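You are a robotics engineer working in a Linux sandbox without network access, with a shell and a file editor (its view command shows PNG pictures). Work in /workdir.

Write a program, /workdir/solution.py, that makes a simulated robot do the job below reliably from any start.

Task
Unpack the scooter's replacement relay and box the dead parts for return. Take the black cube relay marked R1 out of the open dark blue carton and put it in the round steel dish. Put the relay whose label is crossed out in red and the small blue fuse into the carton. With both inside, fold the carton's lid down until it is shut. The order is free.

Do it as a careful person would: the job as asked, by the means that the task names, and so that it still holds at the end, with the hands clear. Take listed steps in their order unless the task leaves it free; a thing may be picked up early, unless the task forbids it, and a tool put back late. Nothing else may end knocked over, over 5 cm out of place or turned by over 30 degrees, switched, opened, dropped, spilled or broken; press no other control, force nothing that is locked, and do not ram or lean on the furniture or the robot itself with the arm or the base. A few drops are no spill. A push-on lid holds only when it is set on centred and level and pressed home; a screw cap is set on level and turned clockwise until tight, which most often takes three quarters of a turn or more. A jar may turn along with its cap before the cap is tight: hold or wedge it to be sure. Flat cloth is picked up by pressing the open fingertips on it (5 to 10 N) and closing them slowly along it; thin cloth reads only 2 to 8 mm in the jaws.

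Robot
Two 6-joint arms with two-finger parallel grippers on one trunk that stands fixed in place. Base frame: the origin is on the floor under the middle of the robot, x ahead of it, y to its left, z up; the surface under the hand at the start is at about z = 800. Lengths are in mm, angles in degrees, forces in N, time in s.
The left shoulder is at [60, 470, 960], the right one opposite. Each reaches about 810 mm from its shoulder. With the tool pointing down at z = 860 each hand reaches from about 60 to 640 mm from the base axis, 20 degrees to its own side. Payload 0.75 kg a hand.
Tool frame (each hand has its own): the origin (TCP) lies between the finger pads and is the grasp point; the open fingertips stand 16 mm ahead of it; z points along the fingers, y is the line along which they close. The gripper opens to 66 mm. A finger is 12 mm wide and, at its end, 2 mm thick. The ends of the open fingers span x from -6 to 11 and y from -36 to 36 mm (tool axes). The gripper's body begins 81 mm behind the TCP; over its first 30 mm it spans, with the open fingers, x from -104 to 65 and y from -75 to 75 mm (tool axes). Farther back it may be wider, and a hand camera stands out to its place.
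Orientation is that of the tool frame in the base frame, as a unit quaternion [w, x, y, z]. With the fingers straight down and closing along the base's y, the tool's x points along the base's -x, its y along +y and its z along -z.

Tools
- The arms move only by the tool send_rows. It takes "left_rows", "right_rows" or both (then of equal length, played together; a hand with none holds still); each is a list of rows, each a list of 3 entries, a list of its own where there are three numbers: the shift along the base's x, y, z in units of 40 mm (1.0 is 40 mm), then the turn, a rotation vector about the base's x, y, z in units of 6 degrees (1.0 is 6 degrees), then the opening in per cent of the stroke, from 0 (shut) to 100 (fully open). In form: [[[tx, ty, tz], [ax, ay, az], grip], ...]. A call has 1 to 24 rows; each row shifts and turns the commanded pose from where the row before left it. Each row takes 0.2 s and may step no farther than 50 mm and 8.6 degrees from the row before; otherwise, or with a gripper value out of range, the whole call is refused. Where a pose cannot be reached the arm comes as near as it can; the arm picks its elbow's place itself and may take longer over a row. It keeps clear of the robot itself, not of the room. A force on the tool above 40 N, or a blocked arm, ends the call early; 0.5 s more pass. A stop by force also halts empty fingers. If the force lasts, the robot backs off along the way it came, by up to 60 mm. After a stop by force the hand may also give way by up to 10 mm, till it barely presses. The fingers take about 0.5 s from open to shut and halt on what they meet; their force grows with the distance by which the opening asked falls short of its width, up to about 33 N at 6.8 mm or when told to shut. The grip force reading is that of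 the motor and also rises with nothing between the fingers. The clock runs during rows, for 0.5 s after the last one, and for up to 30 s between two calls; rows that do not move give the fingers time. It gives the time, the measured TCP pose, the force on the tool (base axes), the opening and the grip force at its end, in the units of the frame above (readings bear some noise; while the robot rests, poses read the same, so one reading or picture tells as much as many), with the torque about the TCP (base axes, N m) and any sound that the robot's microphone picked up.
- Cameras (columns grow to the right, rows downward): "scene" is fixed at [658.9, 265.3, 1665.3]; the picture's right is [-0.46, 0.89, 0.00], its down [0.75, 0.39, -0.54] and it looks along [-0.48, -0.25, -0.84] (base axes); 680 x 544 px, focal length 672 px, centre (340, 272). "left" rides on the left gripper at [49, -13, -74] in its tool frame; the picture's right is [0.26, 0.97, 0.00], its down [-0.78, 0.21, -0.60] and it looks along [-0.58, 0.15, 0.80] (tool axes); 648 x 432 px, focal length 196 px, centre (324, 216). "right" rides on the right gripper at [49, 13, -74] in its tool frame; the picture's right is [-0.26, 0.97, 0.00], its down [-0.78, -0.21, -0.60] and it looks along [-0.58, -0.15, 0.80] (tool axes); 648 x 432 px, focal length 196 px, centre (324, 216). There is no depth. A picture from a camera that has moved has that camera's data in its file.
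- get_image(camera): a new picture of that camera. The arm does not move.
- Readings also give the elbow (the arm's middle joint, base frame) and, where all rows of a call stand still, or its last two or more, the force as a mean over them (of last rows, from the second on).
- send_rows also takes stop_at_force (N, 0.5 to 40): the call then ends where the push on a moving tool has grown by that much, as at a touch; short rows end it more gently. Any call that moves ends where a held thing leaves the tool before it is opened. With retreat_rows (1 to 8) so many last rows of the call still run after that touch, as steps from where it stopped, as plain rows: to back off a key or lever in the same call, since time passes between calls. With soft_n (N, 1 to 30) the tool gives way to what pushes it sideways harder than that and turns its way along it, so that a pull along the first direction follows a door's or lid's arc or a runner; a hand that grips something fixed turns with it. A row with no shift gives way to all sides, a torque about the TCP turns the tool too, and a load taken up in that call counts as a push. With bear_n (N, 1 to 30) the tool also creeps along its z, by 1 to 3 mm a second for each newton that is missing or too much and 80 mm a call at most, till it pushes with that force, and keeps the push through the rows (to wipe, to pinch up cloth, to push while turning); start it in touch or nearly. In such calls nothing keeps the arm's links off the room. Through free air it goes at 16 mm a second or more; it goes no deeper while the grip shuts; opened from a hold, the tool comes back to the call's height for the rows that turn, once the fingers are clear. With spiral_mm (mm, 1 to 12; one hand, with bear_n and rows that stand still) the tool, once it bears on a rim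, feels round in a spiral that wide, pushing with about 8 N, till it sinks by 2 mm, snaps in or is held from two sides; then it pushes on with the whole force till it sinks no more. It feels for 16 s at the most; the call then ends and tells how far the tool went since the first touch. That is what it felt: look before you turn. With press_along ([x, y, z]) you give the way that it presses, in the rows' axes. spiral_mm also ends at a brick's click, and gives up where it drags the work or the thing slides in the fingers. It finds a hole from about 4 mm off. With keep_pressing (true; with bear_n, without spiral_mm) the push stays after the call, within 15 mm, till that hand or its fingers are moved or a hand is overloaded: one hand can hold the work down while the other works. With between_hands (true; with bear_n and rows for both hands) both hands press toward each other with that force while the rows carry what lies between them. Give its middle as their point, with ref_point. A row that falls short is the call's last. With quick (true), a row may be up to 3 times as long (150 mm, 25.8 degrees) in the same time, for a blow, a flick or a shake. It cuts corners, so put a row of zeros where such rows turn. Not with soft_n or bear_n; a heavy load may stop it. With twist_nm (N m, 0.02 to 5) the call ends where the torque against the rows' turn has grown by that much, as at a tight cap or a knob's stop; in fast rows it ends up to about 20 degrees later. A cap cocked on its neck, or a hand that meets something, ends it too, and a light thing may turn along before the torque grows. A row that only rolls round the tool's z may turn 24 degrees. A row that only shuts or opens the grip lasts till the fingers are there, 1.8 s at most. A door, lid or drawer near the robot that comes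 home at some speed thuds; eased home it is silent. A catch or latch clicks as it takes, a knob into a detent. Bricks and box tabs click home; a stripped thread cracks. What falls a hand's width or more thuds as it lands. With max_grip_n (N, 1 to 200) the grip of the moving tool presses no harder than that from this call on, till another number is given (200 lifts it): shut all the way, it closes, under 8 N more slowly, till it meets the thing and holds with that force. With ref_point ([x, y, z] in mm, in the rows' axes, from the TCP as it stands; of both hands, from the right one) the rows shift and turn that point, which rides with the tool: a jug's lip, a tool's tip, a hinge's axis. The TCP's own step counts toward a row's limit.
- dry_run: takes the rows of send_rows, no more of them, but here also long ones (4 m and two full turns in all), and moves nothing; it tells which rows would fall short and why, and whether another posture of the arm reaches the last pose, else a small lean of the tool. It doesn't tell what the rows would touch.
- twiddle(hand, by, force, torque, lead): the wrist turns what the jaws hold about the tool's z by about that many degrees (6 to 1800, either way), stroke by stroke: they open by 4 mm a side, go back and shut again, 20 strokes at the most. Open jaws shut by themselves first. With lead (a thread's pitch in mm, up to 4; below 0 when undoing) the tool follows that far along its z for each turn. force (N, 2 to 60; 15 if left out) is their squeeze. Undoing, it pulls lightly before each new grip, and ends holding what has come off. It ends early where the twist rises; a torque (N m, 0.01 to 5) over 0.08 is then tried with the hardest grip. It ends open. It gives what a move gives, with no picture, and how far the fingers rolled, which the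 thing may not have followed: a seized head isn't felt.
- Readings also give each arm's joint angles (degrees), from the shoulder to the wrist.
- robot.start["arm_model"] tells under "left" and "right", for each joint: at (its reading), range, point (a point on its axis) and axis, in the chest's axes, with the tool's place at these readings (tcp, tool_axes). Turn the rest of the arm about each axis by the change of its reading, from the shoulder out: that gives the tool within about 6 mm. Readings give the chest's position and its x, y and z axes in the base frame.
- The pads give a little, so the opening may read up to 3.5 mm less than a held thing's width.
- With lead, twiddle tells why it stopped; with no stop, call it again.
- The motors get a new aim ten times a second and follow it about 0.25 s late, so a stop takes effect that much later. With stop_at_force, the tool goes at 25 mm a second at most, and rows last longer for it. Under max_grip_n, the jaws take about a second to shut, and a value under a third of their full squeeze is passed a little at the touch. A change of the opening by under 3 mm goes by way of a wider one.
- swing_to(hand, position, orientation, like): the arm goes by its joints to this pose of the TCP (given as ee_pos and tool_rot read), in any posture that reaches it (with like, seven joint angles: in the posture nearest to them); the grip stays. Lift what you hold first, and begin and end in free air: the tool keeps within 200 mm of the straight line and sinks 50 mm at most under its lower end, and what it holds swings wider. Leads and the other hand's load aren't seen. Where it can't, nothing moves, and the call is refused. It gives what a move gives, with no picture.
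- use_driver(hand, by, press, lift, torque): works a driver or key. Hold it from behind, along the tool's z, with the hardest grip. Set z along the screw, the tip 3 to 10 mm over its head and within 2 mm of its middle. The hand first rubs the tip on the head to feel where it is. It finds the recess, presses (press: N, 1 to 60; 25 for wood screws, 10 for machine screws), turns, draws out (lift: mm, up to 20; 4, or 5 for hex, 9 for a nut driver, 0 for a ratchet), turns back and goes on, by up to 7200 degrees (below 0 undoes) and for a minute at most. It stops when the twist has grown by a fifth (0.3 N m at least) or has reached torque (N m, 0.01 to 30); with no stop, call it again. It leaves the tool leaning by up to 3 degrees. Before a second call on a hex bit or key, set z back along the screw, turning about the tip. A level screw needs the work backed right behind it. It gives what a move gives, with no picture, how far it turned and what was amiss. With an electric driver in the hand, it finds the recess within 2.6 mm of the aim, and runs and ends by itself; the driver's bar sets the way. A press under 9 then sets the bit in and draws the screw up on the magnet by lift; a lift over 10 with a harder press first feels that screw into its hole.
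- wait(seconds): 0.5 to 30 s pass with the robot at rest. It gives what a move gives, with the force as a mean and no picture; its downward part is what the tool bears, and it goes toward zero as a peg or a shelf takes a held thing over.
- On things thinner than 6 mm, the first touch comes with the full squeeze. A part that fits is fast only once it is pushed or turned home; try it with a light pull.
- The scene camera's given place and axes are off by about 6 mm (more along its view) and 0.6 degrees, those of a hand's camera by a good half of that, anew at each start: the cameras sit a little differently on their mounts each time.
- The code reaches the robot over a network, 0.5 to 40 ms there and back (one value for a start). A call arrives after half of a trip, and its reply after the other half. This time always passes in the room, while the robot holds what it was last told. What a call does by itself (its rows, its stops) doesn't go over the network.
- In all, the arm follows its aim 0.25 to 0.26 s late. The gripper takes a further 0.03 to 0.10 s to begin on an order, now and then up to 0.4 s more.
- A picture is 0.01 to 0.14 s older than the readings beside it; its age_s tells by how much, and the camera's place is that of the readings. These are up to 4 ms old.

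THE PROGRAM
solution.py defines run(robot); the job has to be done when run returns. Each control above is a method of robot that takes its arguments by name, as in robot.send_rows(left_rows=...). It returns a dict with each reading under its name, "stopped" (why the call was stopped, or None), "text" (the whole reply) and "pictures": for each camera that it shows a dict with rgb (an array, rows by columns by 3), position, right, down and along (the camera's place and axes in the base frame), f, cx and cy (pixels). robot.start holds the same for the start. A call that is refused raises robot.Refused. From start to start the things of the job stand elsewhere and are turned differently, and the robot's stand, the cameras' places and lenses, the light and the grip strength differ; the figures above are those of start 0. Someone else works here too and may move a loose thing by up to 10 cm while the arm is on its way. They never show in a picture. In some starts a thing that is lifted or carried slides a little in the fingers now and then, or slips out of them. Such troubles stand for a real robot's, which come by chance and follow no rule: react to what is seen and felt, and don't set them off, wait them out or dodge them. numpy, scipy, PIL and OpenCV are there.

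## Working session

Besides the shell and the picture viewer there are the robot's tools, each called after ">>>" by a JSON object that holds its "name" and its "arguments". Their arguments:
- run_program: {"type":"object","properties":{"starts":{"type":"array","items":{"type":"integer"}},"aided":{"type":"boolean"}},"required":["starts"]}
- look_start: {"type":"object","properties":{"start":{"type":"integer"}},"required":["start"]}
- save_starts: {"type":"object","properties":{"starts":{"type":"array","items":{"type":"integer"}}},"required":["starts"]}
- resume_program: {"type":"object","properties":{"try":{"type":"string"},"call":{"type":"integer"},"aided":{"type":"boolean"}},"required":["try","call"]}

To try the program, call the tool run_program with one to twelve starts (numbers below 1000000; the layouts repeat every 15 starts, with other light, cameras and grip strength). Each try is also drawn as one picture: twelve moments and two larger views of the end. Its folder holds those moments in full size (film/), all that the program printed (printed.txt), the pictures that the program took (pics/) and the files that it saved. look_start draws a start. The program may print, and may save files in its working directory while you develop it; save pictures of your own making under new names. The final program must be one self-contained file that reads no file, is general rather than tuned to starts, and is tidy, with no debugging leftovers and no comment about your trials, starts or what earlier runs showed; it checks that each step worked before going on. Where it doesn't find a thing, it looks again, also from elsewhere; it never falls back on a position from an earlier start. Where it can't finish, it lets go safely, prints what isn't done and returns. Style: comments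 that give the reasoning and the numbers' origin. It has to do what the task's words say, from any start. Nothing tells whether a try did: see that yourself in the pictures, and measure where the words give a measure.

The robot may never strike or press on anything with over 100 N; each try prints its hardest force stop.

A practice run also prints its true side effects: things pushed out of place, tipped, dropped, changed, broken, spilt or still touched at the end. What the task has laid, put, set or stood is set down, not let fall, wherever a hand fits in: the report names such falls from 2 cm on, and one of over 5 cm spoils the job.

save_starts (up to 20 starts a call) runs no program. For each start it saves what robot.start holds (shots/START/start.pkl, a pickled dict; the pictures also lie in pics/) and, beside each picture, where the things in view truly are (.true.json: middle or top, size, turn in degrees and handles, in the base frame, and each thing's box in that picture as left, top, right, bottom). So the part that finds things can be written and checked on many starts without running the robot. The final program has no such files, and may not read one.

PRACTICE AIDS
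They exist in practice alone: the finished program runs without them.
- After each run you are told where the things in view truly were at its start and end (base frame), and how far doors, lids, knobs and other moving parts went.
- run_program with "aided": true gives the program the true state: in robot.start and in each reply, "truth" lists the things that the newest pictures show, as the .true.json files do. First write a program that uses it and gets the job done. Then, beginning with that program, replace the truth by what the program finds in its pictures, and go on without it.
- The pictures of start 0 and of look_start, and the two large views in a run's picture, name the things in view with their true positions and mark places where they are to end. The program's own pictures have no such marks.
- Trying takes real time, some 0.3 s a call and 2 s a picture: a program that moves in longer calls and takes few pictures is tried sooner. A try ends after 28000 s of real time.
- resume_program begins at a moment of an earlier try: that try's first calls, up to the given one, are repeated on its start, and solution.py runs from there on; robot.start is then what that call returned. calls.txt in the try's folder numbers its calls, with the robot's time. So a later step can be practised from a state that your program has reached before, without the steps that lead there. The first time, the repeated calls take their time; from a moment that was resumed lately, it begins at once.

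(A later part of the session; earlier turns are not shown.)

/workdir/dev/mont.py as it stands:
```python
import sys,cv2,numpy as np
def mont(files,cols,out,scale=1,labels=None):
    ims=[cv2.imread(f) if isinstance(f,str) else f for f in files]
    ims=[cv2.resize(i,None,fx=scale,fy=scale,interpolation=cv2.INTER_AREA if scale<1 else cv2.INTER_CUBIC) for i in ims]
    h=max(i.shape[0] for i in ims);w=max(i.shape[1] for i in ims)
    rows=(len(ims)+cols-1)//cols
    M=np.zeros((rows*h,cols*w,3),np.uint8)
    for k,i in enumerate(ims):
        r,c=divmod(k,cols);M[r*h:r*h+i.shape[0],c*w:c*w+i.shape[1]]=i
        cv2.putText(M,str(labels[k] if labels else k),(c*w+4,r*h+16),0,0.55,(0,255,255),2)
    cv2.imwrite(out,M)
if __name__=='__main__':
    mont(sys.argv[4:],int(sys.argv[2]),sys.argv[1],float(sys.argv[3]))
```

View /workdir/dev/m1.png

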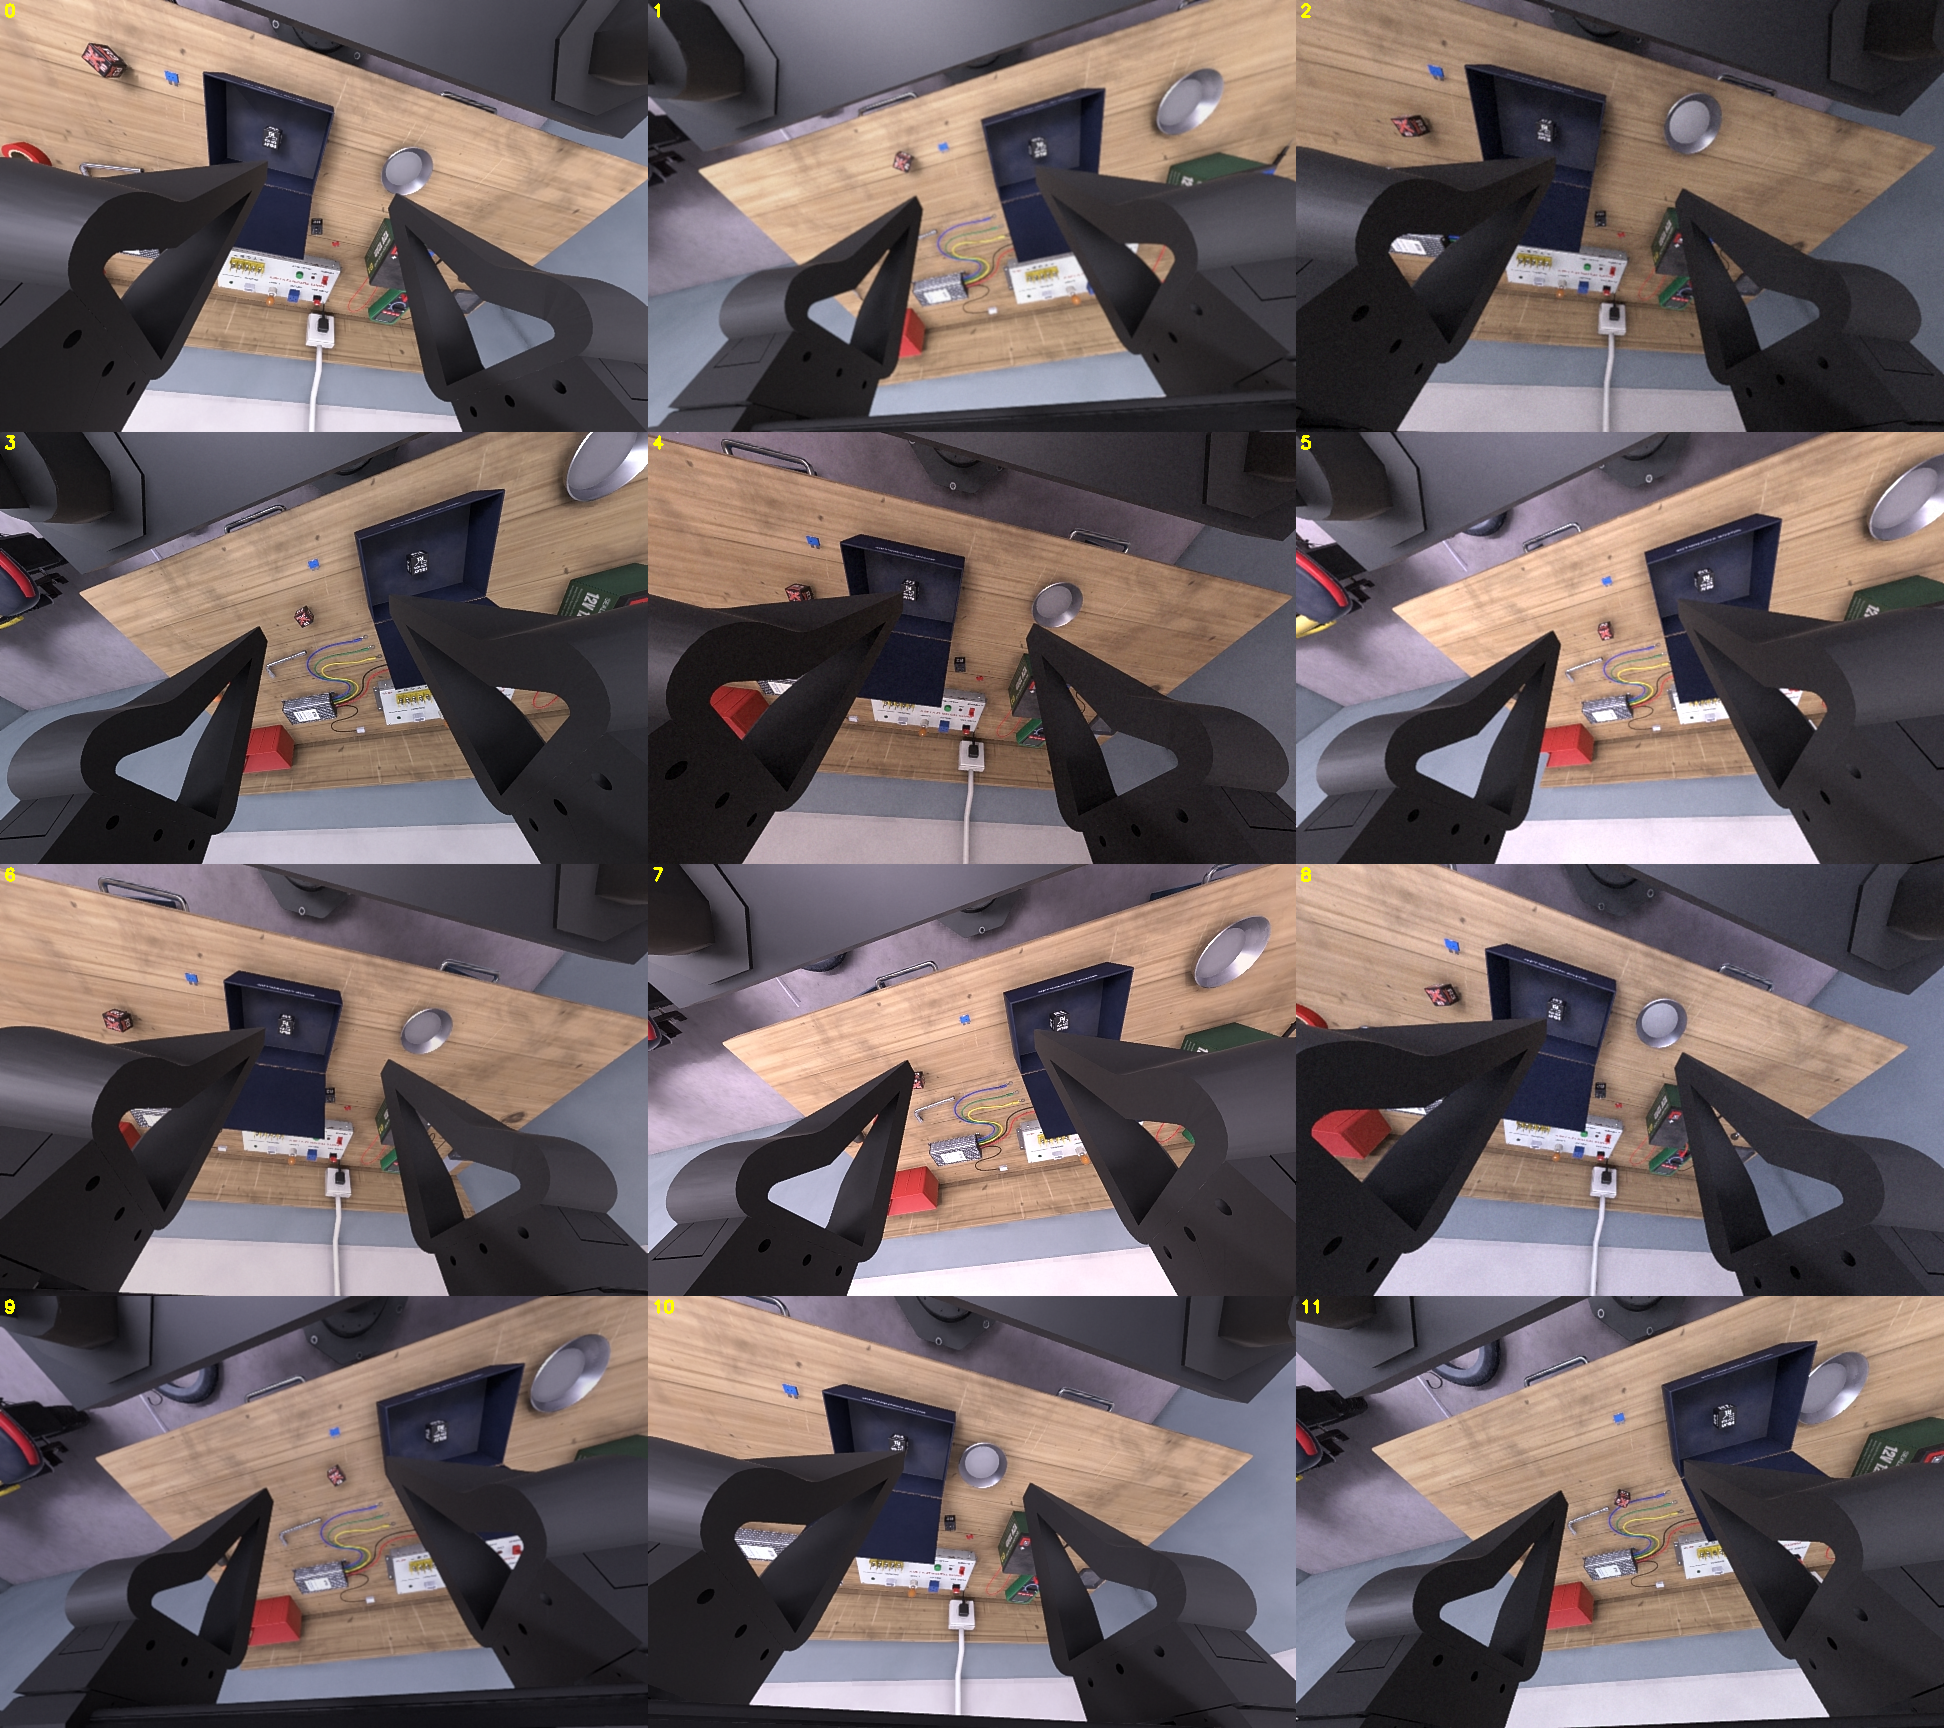

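View /workdir/dev/m2.png

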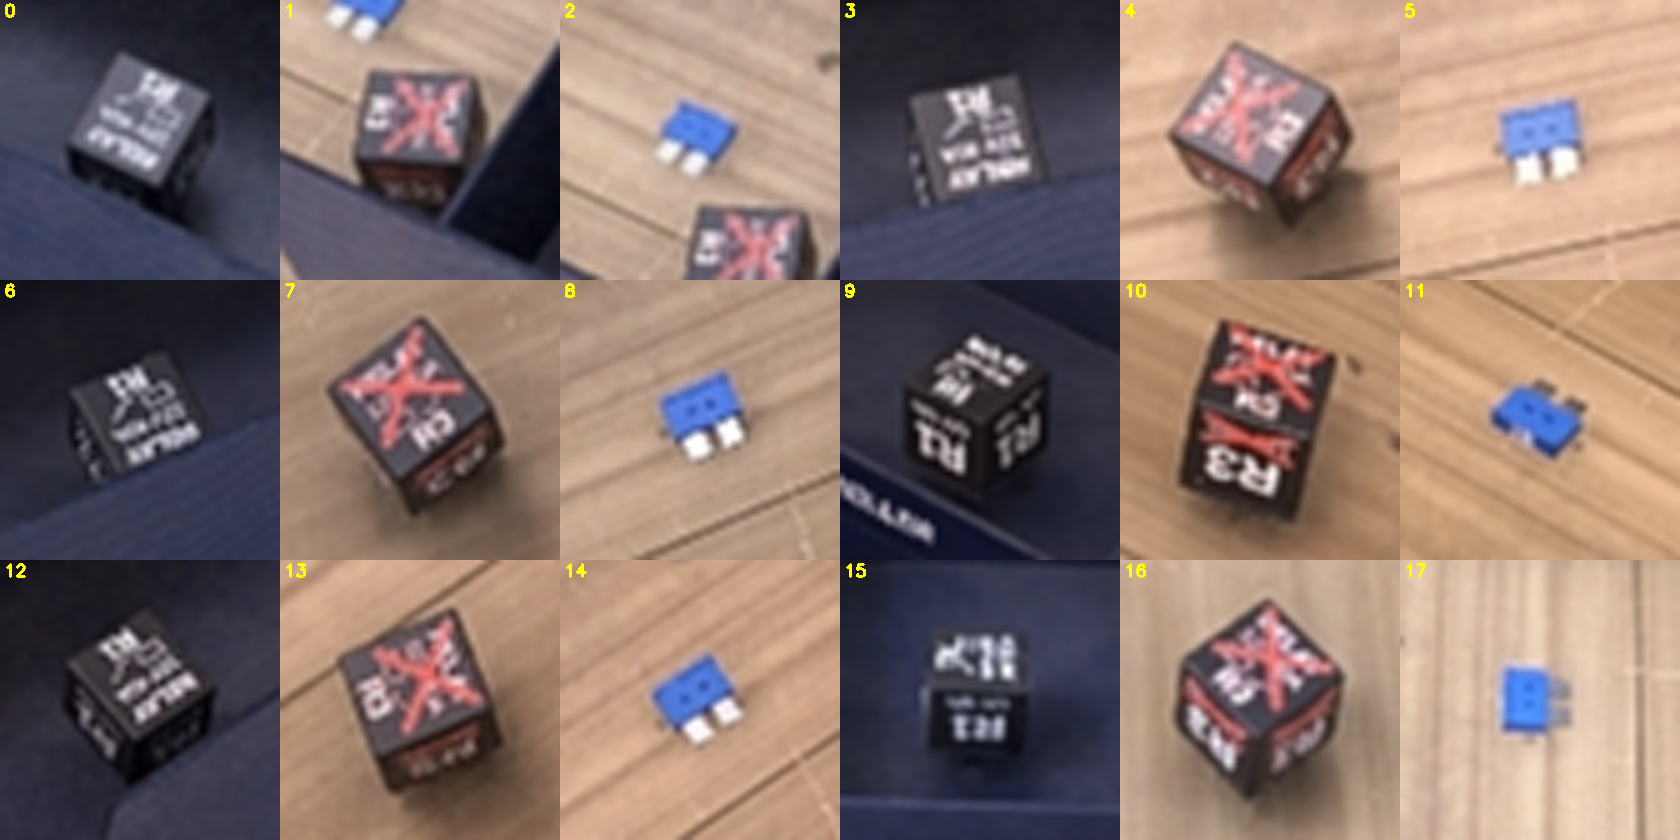

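```bash
cd /workdir; cat > dev/camerr.py <<'E'
import json,pickle,numpy as np,itertools,sys
from scipy.optimize import least_squares
from scipy.spatial.transform import Rotation as Ro
def corners(t):
    s=np.array(t['size'])/2
    if t['name']=='blown fuse': s=s[[0,2,1]]
    R=Ro.from_euler('z',t['yaw'],degrees=True).as_matrix()
    return np.array(t['centre'])+(np.array(list(itertools.product((-1,1),repeat=3)))*s)@R.T
def fit(p,things):
    R=np.array([p['right'],p['down'],p['along']]).T; C=np.array(p['position'])
    T=[t for t in things if 'box' in t and t['name'] in('relay','crossed-out relay','blown fuse','controller carton') and 'centre' in t and min(t['box'])>0 and t['box'][2]<2*p['cx'] and t['box'][3]<2*p['cy']]
    def res(x):
        R2=Ro.from_rotvec(np.radians(x[:3])).as_matrix()@R; o=[]
        for t in T:
            q=(corners(t)-C-x[3:])@R2; u=q[:,:2]/q[:,2:]*p['f']+[p['cx'],p['cy']]
            b=np.r_[u.min(0),u.max(0)]; d=b-t['box']
            o+=[(d[0]+d[2])/2,(d[1]+d[3])/2,(d[2]-d[0])*.3,(d[3]-d[1])*.3]
        return np.r_[o,x[3:]/40]
    r=least_squares(res,np.zeros(6)); return r.x,np.sqrt(np.mean(r.fun**2)),len(T)
if __name__=='__main__':
  np.set_printoptions(precision=1,suppress=True)
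  for s in range(20):
    d=pickle.load(open(f'shots/{s}/start.pkl','rb'))
    o=[]
    for c in ('scene','left','right'):
        x,e,n=fit(d['pictures'][c],json.load(open(f'shots/{s}/pics/000_{c}.true.json'))['things'])
        o.append(f'{c[0]} {x[:3]} {x[3:]} {e:.1f} {n}')
    print(s,' | '.join(o))
E
python3 dev/camerr.py
```

```text
0 s [-0.9 -1.5 -0.5] [-26.1  -1.6  -2.8] 0.8 5 | l [ 3.3  1.5 -5.2] [ 8.  -3.4  9.3] 1.1 5 | r [-3.   2.1 -0.2] [ 26.8 -10.5  -6.1] 0.4 4
1 s [ 1.2 -1.2 -1.4] [-19.6 -30.9  15.1] 1.4 4 | l [-0.8  1.3  0. ] [-0.3 -5.6  3.1] 0.5 5 | r [ 2.9  4.6 -0.6] [ 4.1 -6.3 16.8] 0.4 4
2 s [ 0.2 -1.4 -0.7] [-18.2  -2.4   7.2] 0.9 5 | l [ 2.5 -3.3  4. ] [ -0.5 -16.1   6.9] 0.6 5 | r [ 3.3  1.7 -0.2] [15.4 -9.8  4.6] 0.4 4
3 s [-1.9 -3.3 -0.2] [-46.6  34.4  16.9] 1.4 6 | l [ 1.9 -1.  -1.7] [-0.3 -5.8  3.5] 0.6 5 | r [-0.4  1.5 -2. ] [12.6 -6.   0.3] 0.4 4
4 s [ 0.9 -0.9 -0.3] [-18.2 -17.2   3.4] 1.1 6 | l [ 3.4 -0.1 -1.8] [-0.4  4.   0.5] 0.5 5 | r [1.6 2.8 4. ] [12.7 -2.2 10.1] 0.5 4
5 s [-0.1 -1.2 -0.5] [-4.8 -6.2 -0.4] 1.5 5 | l [ 0.1 -3.3 -2.7] [-15.1  -6.3  -3.4] 0.8 5 | r [-3.3 -0.1 -3.5] [15.8 13.5 -0.5] 0.5 4
6 s [-0.6  2.5 -0.1] [33.3 -8.9 18.1] 1.1 4 | l [ 3.1 -0.8  1.9] [ 1.6 -6.9 -4.6] 0.8 5 | r [-0.5 -0.4 -0.8] [ 2.   4.  -7.2] 0.5 3
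7 s [ 0.3 -0.6  0.8] [ -9.6 -11.2   2. ] 0.7 6 | l [1.2 0.9 1.8] [ -1.2 -10.6   2.1] 0.5 5 | r [ 2.8  1.8 -4.4] [ 7.8 -1.8  4.9] 0.4 4
8 s [-0.7 -1.8 -0.5] [-25.6   6.7   6.8] 0.6 6 | l [ 1.2 -4.4 -3.8] [-15.7 -11.4  -3.2] 0.5 5 | r [ 1.3  1.1 -1.4] [ 1.  15.6  8.3] 0.6 4
9 s [-1.  -2.6  0.3] [-26.3  23.5  16.5] 0.7 6 | l [ 3.6 -3.4  2.5] [ 0.4 -9.8  3. ] 0.7 5 | r [ 3.2  0.3 -0.1] [ 7.2 -8.4 -6.1] 0.4 4
10 s [ 0.8 -0.9  0.4] [-11.5 -11.1   8.4] 0.9 6 | l [ 0.1  3.5 -0.2] [-5.3  0.8 10.3] 1.5 5 | r [ 0.1 -0.4  1.8] [5.  1.1 1.8] 0.4 4
11 s [-0.2 -1.3  0.1] [-14.1 -13.3   1.1] 0.7 5 | l [-1.1 -0.4  2.5] [-9.3 -9.9  6.7] 0.5 4 | r [-2.1 -0.1  1. ] [15.9 11.7 -0.6] 0.5 4
12 s [ 0.5 -0.9 -0.3] [-14.2 -10.2  -0.2] 1.2 6 | l [-1.5  0.4 -5. ] [-5.3  1.3 -1.4] 0.3 4 | r [-0.5  3.7 -0.2] [17.6 -9.3  1.5] 0.4 4
13 s [-1.8 -3.1  0. ] [-59.9  27.5  30.3] 1.6 6 | l [ 2.1 -3.9  2.6] [ -7.6 -10.3  -5. ] 0.6 5 | r [ 1.3  4.5 -1.1] [ 17.3 -10.7  10.2] 0.4 4
14 s [ 1.2 -0.6 -0.3] [ -9.6 -14.1  15.4] 1.0 5 | l [ 4.  -1.4 -1.1] [ 5.3 -3.7  4.3] 0.4 4 | r [-0.1 -1.  -2. ] [2.5 5.6 3.3] 0.5 4
15 s [-0.8 -2.   0.7] [-12.7   4.7  22. ] 1.0 6 | l [ 4.2  2.3 -5.4] [ 10.4 -13.1  21.1] 1.9 5 | r [-3.1  2.4 -0.1] [22.2 -6.3 -1.8] 0.4 4
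16 s [-0.2 -1.7 -0.2] [-16.   17.8  15.1] 0.7 6 | l [-0.8  0.5 -0. ] [-0.8 -3.9  6.5] 0.7 5 | r [ 2.8  4.2 -0.5] [ 8.8 -8.   8.7] 0.4 4
17 s [ 0.3 -1.2  0.1] [-17.6  -1.9  13.7] 0.9 6 | l [ 2.  -3.8  3.7] [ -6.3 -16.6   0.1] 0.6 5 | r [2.8 0.1 0.1] [ 4.7 -5.1 -1.7] 0.4 4
18 s [ 0.3 -0.9  0.1] [-14.9  -5.2   1.7] 0.9 6 | l [ 1.2 -1.  -1. ] [ 1.  -5.2  2.2] 0.5 5 | r [-1.   1.9 -2. ] [19.7  1.2 -1.5] 0.4 4
19 s [-1.3 -2.2  0.7] [-31.3  22.5   1. ] 2.1 5 | l [ 4.2  0.3 -2.2] [ 0.4 -3.6  5.7] 0.6 5 | r [2.4 1.9 4.5] [ 6.1 -7.1  0.9] 0.5 4
```

```bash
cd /workdir; cat > dev/lib0.py <<'E'
import numpy as np, pickle, os
from scipy.spatial.transform import Rotation as Ro
np.set_printoptions(precision=1,suppress=True,linewidth=200)
R0=Ro.from_quat([0,1,0,0])
def down(yaw=0,lean=(0,0)):
    return Ro.from_rotvec(np.radians([lean[0],lean[1],0]))*Ro.from_euler('z',yaw,degrees=True)*R0
class Arm:
    def __init__(s,robot,side):
        s.r=robot;s.side=side;s.grip=100;s.take(robot.start);s.cp=s.p.copy();s.cR=s.R
    def take(s,rep):
        if s.side+'_ee_pos' not in rep: print('nokey',list(rep));return
        s.rep=rep;s.p=np.array(rep[s.side+'_ee_pos']);q=rep[s.side+'_tool_rot'];s.R=Ro.from_quat([*q[1:],q[0]])
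    def show(s,tag):
        r=s.rep;k=s.side
        print(f"{tag} t{r['t']} p{s.p} err{s.p-s.cp} rerr{np.degrees((s.R*s.cR.inv()).as_rotvec())} F{r[k+'_force']} w{r[k+'_gripper_width']} g{r[k+'_grip_force']} j{r[k+'_joint angles']} {r['stopped'] or ''}")
    def go(s,p=None,R=None,step=30,grip=None,still=0,tag='',**kw):
        p=s.cp if p is None else np.array(p,float);R=s.cR if R is None else R
        if grip is not None:s.grip=grip
        d=p-s.cp;w=np.degrees((R*s.cR.inv()).as_rotvec())
        n=int(max(1,np.ceil(np.linalg.norm(d)/step),np.ceil(np.linalg.norm(w)/8)))
        rows=[[list(d/n/40),list(w/n/6),s.grip]]*n+[[[0,0,0],[0,0,0],s.grip]]*still
        for i in range(0,len(rows),24):
            rep=s.r.send_rows(**{s.side+'_rows':rows[i:i+24]},**kw);s.take(rep)
            if rep['stopped']:break
        s.cp=p;s.cR=R
        s.show(tag);return rep
def thing(rep,name,tilt0=True):
    for t in rep['truth'] if isinstance(rep['truth'],list) else rep['truth']['things']:
        if t['name']==name and 'centre' in t and not(name=='relay' and t['tilt']>150): return t
_n=[0]
def snap(robot,cam,tag=''):
    rep=robot.get_image(camera=cam)
    pickle.dump(dict(rep),open(f'snap_{_n[0]:03d}_{cam}_{tag}.pkl','wb'));_n[0]+=1
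    return rep
E
cat > solution.py <<'E'
import sys; sys.path.insert(0,'/workdir/dev')
from lib0 import *
def run(robot):
    print(os.getcwd(), type(robot.start['truth']))
    L=Arm(robot,'left');R=Arm(robot,'right')
    c=np.array(thing(robot.start,'controller carton')['centre'])
    rep=L.go(tag='zero');print(rep['text']);print(list(rep), list(rep.get('pictures',{})))
    L.go(tag='zero');L.go(tag='zero')
    R.go([250,-280,1050],down(0),tag='R away')
    L.go([c[0]-60,c[1]+60,1100],down(-90),tag='turn')
    snap(robot,'scene')
    L.go([c[0]-30,c[1],1060],down(-179),tag='turn')
    L.go(tag='zero',still=3)
    snap(robot,'scene');snap(robot,'left')
    for z in (980,920):
        L.go([c[0]-20,c[1],z],down(-179,(0,-8)),tag='down',step=15)
        snap(robot,'scene');snap(robot,'left')
    for g in (50,0):
        L.go(grip=g,tag='grip'); snap(robot,'left')
    for d in ([5,0,0],[5,0,0],[-5,0,0],[-5,0,0],[-5,0,0],[0,5,0],[0,5,0],[0,-5,0],[0,-5,0],[0,0,5],[0,0,5],[0,0,-5],[0,0,-5],[0,0,-5]):
        L.go(L.cp+d,tag=str(d))
    rep=robot.wait(seconds=1);print(rep['text'])
    print(robot.dry_run(left_rows=[[[5,0,0],[0,0,0],0]]))
E
```

```text
(no output)
```

>>> {"name": "run_program", "arguments": {"starts": [6], "aided": true}}

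```text
start 6: the program ran to its end; ended at 27 s after 36 calls; force stops 0; side effects: none; picture: runs/003_start6/film.png
truly, at the start (base frame, mm): relay middle [340.0, 0.0, 824.0], turned -90.0 degrees; steel dish middle [411.0, 191.0, 812.0], turned 99.0 degrees; crossed-out relay middle [361.0, -284.0, 820.0], turned -76.0 degrees; controller carton top [340.0, 0.0, 804.0], turned -90.0 degrees; blown fuse middle [297.0, -180.0, 802.0], turned -90.0 degrees; controller carton middle [340.0, 0.0, 836.0], turned -90.0 degrees; carton lid middle [422.0, 0.0, 949.0], turned to 95.0 degrees (shut 0.0, open 170.0); blue ring lug middle [491.0, -126.0, 803.0], turned -85.0 degrees; green ring lug middle [525.0, -114.0, 803.0], turned -89.0 degrees; relay middle [530.0, 130.0, 820.0], turned -76.0 degrees; yellow ring lug middle [559.0, -102.0, 803.0], turned -93.0 degrees; socket wrench middle [515.0, -334.0, 806.0], turned -82.0 degrees; blue phase wire middle [573.0, -229.0, 804.0]; green phase wire middle [594.0, -214.0, 804.0]; yellow phase wire middle [614.0, -200.0, 804.0]; lead battery middle [540.0, 340.0, 851.0], turned 2.0 degrees
truly, at the end (base frame, mm): relay middle [340.0, 0.0, 824.0], turned -90.0 degrees; steel dish middle [411.0, 191.0, 812.0], turned 99.0 degrees; crossed-out relay middle [361.0, -284.0, 820.0], turned -76.0 degrees; controller carton top [340.0, 0.0, 804.0], turned -90.0 degrees; blown fuse middle [297.0, -180.0, 802.0], turned -90.0 degrees; controller carton middle [340.0, 0.0, 836.0], turned -90.0 degrees; carton lid middle [422.0, 0.0, 949.0], turned to 95.0 degrees (shut 0.0, open 170.0); blue ring lug middle [491.0, -126.0, 803.0], turned -85.0 degrees; green ring lug middle [525.0, -114.0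, 803.0], turned -89.0 degrees; yellow ring lug middle [559.0, -102.0, 803.0], turned -93.0 degrees; socket wrench middle [515.0, -334.0, 806.0], turned -82.0 degrees; right bench drawer middle [355.0, -290.0, 684.0], slid to 0.0 (shut 0.0, open 320.0); blue phase wire middle [573.0, -229.0, 804.0]; red battery wire middle [654.0, -107.0, 804.0]; black battery wire middle [643.0, -135.0, 804.0]; green phase wire middle [594.0, -214.0, 804.0]
truly, parts that move: carton lid turns from 0 (shut) to 170 (open) degrees: 95 at the start, 95 to 95 on the way, 95 at the end; right bench drawer slides from 0 (shut) to 320 (open) mm: 0 at the start, 0 to 0 on the way, 0 at the end
24.0], 'size': [29.0, 31.0, 40.0], 'yaw': -90.0, 'tilt': 0, 'foot_top_z': [804.0, 843.0]}, {'name': 'steel dish', 'centre': [411.0, 191.0, 812.0], 'size': [104.0, 101.0, 23.0], 'yaw': 99.0, 'tilt': 0, 'foot_top_z': [800.0, 823.0]}, {'name': 'crossed-out relay', 'centre': [361.0, -284.0, 820.0], 'size': [29.0, 31.0, 40.0], 'yaw': -76.0, 'tilt': 0, 'foot_top_z': [800.0, 839.0]}, {'name': 'controller carton', 'top': [340.0, 0.0, 804.0], 'size': [184.0, 144.0], 'yaw': -90.0}, {'name': 'blown fuse', 'centre': [297.0, -180.0, 802.0], 'size': [19.0, 5.0, 19.0], 'yaw': -90.0, 'tilt': 87, 'foot_top_z': [799.0, 805.0]}, {'name': 'controller carton', 'centre': [340.0, 0.0, 836.0], 'size': [190.0, 150.0, 73.0], 'yaw': -90.0, 'tilt': 0, 'foot_top_z': [800.0, 873.0]}, {'name': 'carton lid', 'centre': [422.0, 0.0, 949.0], 'handles': [[428.0, 0.0, 1023.0]], 'moves': 'turns', 'axis': [0.0, 1.0, 0.0], 'pivot': [415.0, 0.0, 874.0], 'now': 95.0, 'shut_open': [0.0, 170.0]}, {'name': 'blue ring lug', 'centre': [491.0, -126.0, 803.0], 'size': [36.0, 12.0, 6.0], 'yaw': -85.0, 'tilt': 0, 'foot_top_z': [800.0, 806.0]}, {'name':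 'green ring lug', 'centre': [525.0, -114.0, 803.0], 'size': [36.0, 12.0, 6.0], 'yaw': -89.0, 'tilt': 0, 'foot_top_z': [800.0, 806.0]}, {'name': 'yellow ring lug', 'centre': [559.0, -102.0, 803.0], 'size': [36.0, 12.0, 6.0], 'yaw': -93.0, 'tilt': 0, 'foot_top_z': [800.0, 806.0]}, {'name': 'socket wrench', 'centre': [515.0, -334.0, 806.0], 'size': [136.0, 49.0, 14.0], 'yaw': -82.0, 'tilt': 4, 'foot_top_z': [797.0, 815.0]}, {'name': 'right bench drawer', 'centre': [355.0, -290.0, 684.0], 'handles': [[187.0, -290.0, 700.0]], 'moves': 'slides', 'axis': [-1.0, 0.0, 0.0], 'now': 0.0, 'shut_open': [0.0, 320.0]}, {'name': 'blue phase wire', 'centre': [573.0, -229.0, 804.0], 'corners': [[668.0, -203.0, 807.0], [493.0, -145.0, 803.0], [504.0, -253.0, 802.0], [674.0, -252.0, 816.0]], 'top_z': 816.0}, {'name': 'red battery wire', 'centre': [654.0, -107.0, 804.0], 'corners': [[713.0, -252.0, 816.0], [623.0, 49.0, 803.0], [623.0, 49.0, 803.0], [713.0, -252.0, 816.0]], 'top_z': 816.0}, {'name': 'black battery wire', 'centre': [643.0, -135.0, 804.0], 'corners': [[705.0, -252.0, 816.0], [595.0, -11.0, 803.0], [595.0, -11.0, 803.0], [705.0, -252.0, 816.0]], 'top_z': 816.0}, {'name': 'green phase wire', 'centre': [594.0, -214.0, 804.0], 'corners': [[685.0, -252.0, 816.0], [671.0, -186.0, 804.0], [525.0, -133.0, 803.0], [542.0, -259.0, 802.0]], 'top_z': 816.0}], 'pictures': {}}
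```

```bash
cd /workdir; ls runs/003_start6 runs/003_start6/*/ | head -80; cut -c1-330 runs/003_start6/printed.txt | grep -v "^{"; grep "^{" runs/003_start6/printed.txt | cut -c1-900; head -5 runs/003_start6/calls.txt | cut -c1-200
```

```text
runs/003_start6:
calls.txt
film
film.png
pics
printed.txt
snap_000_scene_.pkl
snap_001_scene_.pkl
snap_002_left_.pkl
snap_003_scene_.pkl
snap_004_left_.pkl
snap_005_scene_.pkl
snap_006_left_.pkl
snap_007_left_.pkl
snap_008_left_.pkl
solution.py

runs/003_start6/film/:
00_0s.png
01_7s.png
02_7s.png
03_7s.png
04_11s.png
05_12s.png
06_12s.png
07_14s.png
08_19s.png
09_25s.png
10_25s.png
11_27s.png

runs/003_start6/pics/:
000_left.json
000_left.png
000_right.json
000_right.png
000_scene.json
000_scene.png
007_scene.json
007_scene.png
010_scene.json
010_scene.png
011_left.json
011_left.png
013_scene.json
013_scene.png
014_left.json
014_left.png
016_scene.json
016_scene.png
017_left.json
017_left.png
019_left.json
019_left.png
021_left.json
021_left.png
/workdir/runs/003_start6 <class 'list'>
zero t0.8 p[ 270.5  105.9 1128.2] err[-0.1  0.2  0. ] rerr[0. 0. 0.] F[-2.7, 7.6, -6.3] w66.0 g0.1 j[60.0, 15.8, 0.0, 55.6, -0.1, 109.5, 59.9] 
t: 0.8
left_ee_pos: [270.5, 105.9, 1128.2]
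left_tool_rot: [-0.003, 0.0, 1.0, 0.006]
left_force: [-2.7, 7.6, -6.3]
left_mean force: [-2.63, 5.57, -5.17]
left_ft_torque: [-0.35, -0.08, -0.04]
left_gripper_width: 66.0
left_grip_force: 0.1
left_joint angles: [60.0, 15.8, 0.0, 55.6, -0.1, 109.5, 59.9]
left_elbow: [129.0, 349.9, 1231.9]
right_ee_pos: [310.0, -172.3, 1129.8]
right_tool_rot: [-0.002, -0.001, 1.0, -0.005]
right_force: [-4.3, -7.5, -7.1]
right_mean force: [-3.59, -5.13, -5.41]
right_ft_torque: [0.33, -0.15, 0.04]
right_gripper_width: 66.0
right_grip_force: 0.0
right_joint angles: [50.1, 8.3, 0.0, 66.0, -0.2, 106.3, 49.9]
right_elbow: [125.8, -391.9, 1248.2]
left joints allow a turn about the tool's z of: [230.0, -110.0]
chest position: [0.0, 0.1, 960.0]
chest axes: [[1.0, 0.0, 0.0], [0.0, 1.0, 0.0], [0.0, 0.0, 1.0]]
['stopped', 'text', 't', 'left_ee_pos', 'left_tool_rot', 'left_force', 'left_mean force', 'left_ft_torque', 'left_gripper_width', 'left_grip_force', 'left_joint angles', 'left_elbow', 'right_ee_pos', 'right_tool_rot', 'right_force', 'right_mean force', 'right_ft_torque', 'right_gripper_width', 'right_grip_force', 'right_joint an
zero t1.5 p[ 270.5  105.9 1128.3] err[-0.1  0.2  0.1] rerr[0. 0. 0.] F[-3.1, 6.8, -7.0] w66.0 g0.1 j[60.0, 15.8, 0.0, 55.5, -0.1, 109.5, 59.9] 
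zero t2.2 p[ 270.5  105.9 1128.4] err[-0.1  0.2  0.2] rerr[0. 0. 0.] F[-3.5, 6.4, -6.5] w66.0 g0.1 j[60.0, 15.8, 0.0, 55.5, -0.1, 109.5, 59.9] 
R away t3.7 p[ 250.2 -278.3 1052.3] err[0.2 1.7 2.3] rerr[-0.3  0.5  0.1] F[8.3, 10.0, 6.9] w66.0 g0.1 j[45.3, -16.4, 0.0, 108.8, 0.0, 88.2, 45.1] 
turn t6.7 p[ 280.    62.9 1101.6] err[0.  2.9 1.6] rerr[0.1 1.5 0.5] F[-12.6, 22.2, -14.9] w66.0 g0.1 j[61.0, 25.0, 0.0, 46.6, 1.4, 109.3, -28.0] 
turn t9.2 p[ 301.9   17.4 1070.9] err[-8.1 17.4 10.9] rerr[ 1.7  1.1 22.1] F[0.8, 1.0, 1.7] w66.0 g0.1 j[61.7, 47.3, 0.0, 12.4, 0.5, 122.2, -95.0] 
zero t10.6 p[ 301.9   17.2 1071. ] err[-8.1 17.2 11. ] rerr[ 1.7  1.1 22.1] F[0.3, 0.5, 2.3] w66.0 g0.0 j[61.7, 47.3, 0.0, 12.4, 0.5, 122.2, -95.0] 
down t12.3 p[312.5  17.  974.4] err[-7.5 17.  -5.6] rerr[ 0.4  1.8 21.7] F[13.5, -24.9, 4.8] w66.0 g0.2 j[63.3, 34.4, 0.0, 55.8, -6.4, 90.0, -94.0] 
down t13.7 p[310.7  18.8 923.1] err[-9.3 18.8  3.1] rerr[-0.4  1.5 21.6] F[8.7, -15.5, 3.3] w66.0 g0.1 j[63.4, 34.1, 0.0, 66.1, -6.6, 79.1, -92.8] 
grip t14.6 p[310.5  18.7 922.7] err[-9.5 18.7  2.7] rerr[-0.5  1.6 21.6] F[4.1, -10.4, 1.6] w32.9 g0.1 j[63.4, 34.1, 0.0, 66.2, -6.5, 79.0, -92.8] 
grip t15.6 p[310.8  19.2 922.7] err[-9.2 19.2  2.7] rerr[-0.5  1.5 21.5] F[3.5, -6.2, -0.2] w0.0 g18.6 j[63.4, 34.1, 0.0, 66.2, -6.7, 79.0, -92.7] 
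[5, 0, 0] t16.3 p[312.8  20.4 923.9] err[-12.2  20.4   3.9] rerr[-0.4  1.5 21.5] F[-1.3, 2.3, -0.7] w0.0 g19.2 j[63.2, 34.1, 0.0, 66.0, -6.7, 79.3, -93.1] 
[5, 0, 0] t17.0 p[318.1  21.6 925.4] err[-11.9  21.6   5.4] rerr[-0.8  1.2 21.5] F[-8.6, 16.1, -4.5] w0.0 g18.8 j[62.6, 34.1, 0.0, 65.7, -6.7, 79.1, -93.6] 
[-5, 0, 0] t17.7 p[316.6  20.6 925.4] err[-8.4 20.6  5.4] rerr[-0.8  1.2 21.6] F[1.4, -2.7, 0.5] w0.0 g19.3 j[62.8, 34.1, 0.0, 65.7, -6.7, 79.1, -93.4] 
[-5, 0, 0] t18.4 p[311.5  19.2 922.8] err[-8.5 19.2  2.8] rerr[-0.5  1.5 21.6] F[8.5, -15.7, 3.4] w0.0 g19.4 j[63.3, 34.1, 0.0, 66.2, -6.7, 78.9, -92.8] 
[-5, 0, 0] t19.1 p[306.1  19.3 919.2] err[-8.9 19.3 -0.8] rerr[-0.1  1.6 21.7] F[10.0, -19.5, 2.0] w0.0 g19.1 j[63.9, 34.1, 0.0, 66.9, -6.7, 78.7, -92.2] 
[0, 5, 0] t19.8 p[304.2  23.4 914.5] err[-10.8  18.4  -5.5] rerr[ 0.3  1.7 21.6] F[10.9, -23.1, 0.1] w0.0 g18.5 j[63.9, 33.6, 0.0, 68.6, -6.7, 77.9, -92.2] 
[0, 5, 0] t20.6 p[303.7  28.7 914.8] err[-11.3  18.7  -5.2] rerr[ 0.2  1.7 21.7] F[9.6, -21.4, 0.7] w0.0 g19.0 j[63.6, 32.5, 0.0, 70.6, -6.7, 77.0, -92.3] 
[0, -5, 0] t21.3 p[304.5  27.5 917.3] err[-10.5  22.5  -2.7] rerr[-0.1  1.7 21.7] F[-2.8, 9.4, -6.6] w0.0 g18.9 j[63.6, 32.4, 0.0, 70.2, -6.7, 77.2, -92.3] 
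[0, -5, 0] t22.0 p[305.4  23.1 925.3] err[-9.6 23.1  5.3] rerr[-0.9  1.3 21.6] F[-7.7, 16.5, -4.3] w0.0 g19.1 j[63.8, 32.4, 0.0, 68.6, -6.7, 77.9, -92.3] 
[0, 0, 5] t22.7 p[305.2  23.  928.6] err[-9.8 23.   3.6] rerr[-0.7  1.3 21.7] F[-6.8, 14.4, -4.8] w0.0 g19.1 j[63.8, 32.4, 0.0, 68.0, -6.6, 78.7, -92.3] 
[0, 0, 5] t23.4 p[304.9  22.2 933.7] err[-10.1  22.2   3.7] rerr[-0.7  1.3 21.7] F[-7.3, 15.5, -6.1] w0.0 g19.0 j[63.9, 32.4, 0.0, 67.0, -6.6, 79.7, -92.3] 
[0, 0, -5] t24.1 p[305.2  21.1 933.9] err[-9.8 21.1  8.9] rerr[-1.   1.3 21.7] F[-2.5, 4.7, 1.2] w0.0 g18.7 j[63.9, 32.4, 0.0, 67.0, -6.6, 79.5, -92.3] 
[0, 0, -5] t24.8 p[305.9  19.4 931.6] err[-9.1 19.4 11.6] rerr[-1.6  1.1 21.5] F[3.7, -7.6, 5.3] w0.0 g19.4 j[63.9, 32.4, 0.0, 67.4, -6.6, 78.5, -92.3] 
[0, 0, -5] t25.5 p[306.4  19.  928.9] err[-8.6 19.  13.9] rerr[-1.7  1.1 21.5] F[3.1, -6.0, 5.9] w0.0 g18.5 j[63.9, 32.5, 0.0, 67.9, -6.6, 77.7, -92.2] 
t: 27.0
left_ee_pos: [305.9, 19.1, 928.2]
left_tool_rot: [0.002, 0.979, 0.196, 0.059]
left_force: [2.3, -4.1, 5.8]
left_mean force: [2.78, -4.99, 5.93]
left_ft_torque: [0.25, 0.11, -0.04]
left_gripper_width: 0.0
left_grip_force: 18.7
left_joint angles: [63.9, 32.5, 0.0, 68.0, -6.6, 77.7, -92.2]
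left_elbow: [153.1, 279.9, 1181.1]
right_ee_pos: [248.7, -280.5, 1051.0]
right_tool_rot: [-0.004, 0.0, 1.0, -0.003]
right_force: [2.4, 3.6, -1.0]
right_mean force: [3.26, 3.96, 0.35]
right_ft_torque: [-0.08, 0.05, 0.0]
right_gripper_width: 66.0
right_grip_force: 0.1
right_joint angles: [45.1, -17.0, 0.0, 109.5, 0.1, 87.9, 45.0]
right_elbow: [38.0, -491.9, 1264.0]
chest position: [0.0, 0.1, 960.0]
chest axes: [[1.0, 0.0, 0.0], [0.0, 1.0, 0.0], [0.0, 0.0, 1.0]]
{'stopped': None, 'text': 'left hand would fall short: row 1 (row 1: the arm is stretched; short by 61.0 mm and 0.0 degrees; no clear posture reaches the last pose from here; it does with the tool turned by [-11.0, -28.0, -2.0] degrees about the base axes)', 'left hand would fall short': 'row 1 (row 1: the arm is stretched; short by 61.0 mm and 0.0 degrees; no clear posture reaches the last pose from here; it does with the tool turned by [-11.0, -28.0, -2.0] degrees about the base axes)', 'truth': [{'name': 'relay', 'centre': [340.0, 0.0, 824.0], 'size': [29.0, 31.0, 40.0], 'yaw': -90.0, 'tilt': 0, 'foot_top_z': [804.0, 843.0]}, {'name': 'steel dish', 'centre': [411.0, 191.0, 812.0], 'size': [104.0, 101.0, 23.0], 'yaw': 99.0, 'tilt': 0, 'foot_top_z': [800.0, 823.0]}, {'name': 'crossed-out relay', 'centre': [361.0, -284.0, 820.0], 'size': [29.0, 31.0, 40.0], 'yaw': -76.0, 'tilt': 0, 'foot
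1 0.8 s send_rows
2 1.5 s send_rows
3 2.2 s send_rows
4 3.7 s send_rows
5 6.7 s send_rows
```

```bash
cd /workdir; python3 dev/mont.py dev/m1.png 3 1 runs/003_start6/pics/{010_scene,013_scene,016_scene,011_left,014_left,017_left,019_left,021_left}.png; cat runs/003_start6/calls.txt | sed -n 5,10p
```

```text
5 6.7 s send_rows
6 6.7 s get_image
7 9.2 s send_rows
8 10.6 s send_rows
9 10.6 s get_image
10 10.6 s get_image
```

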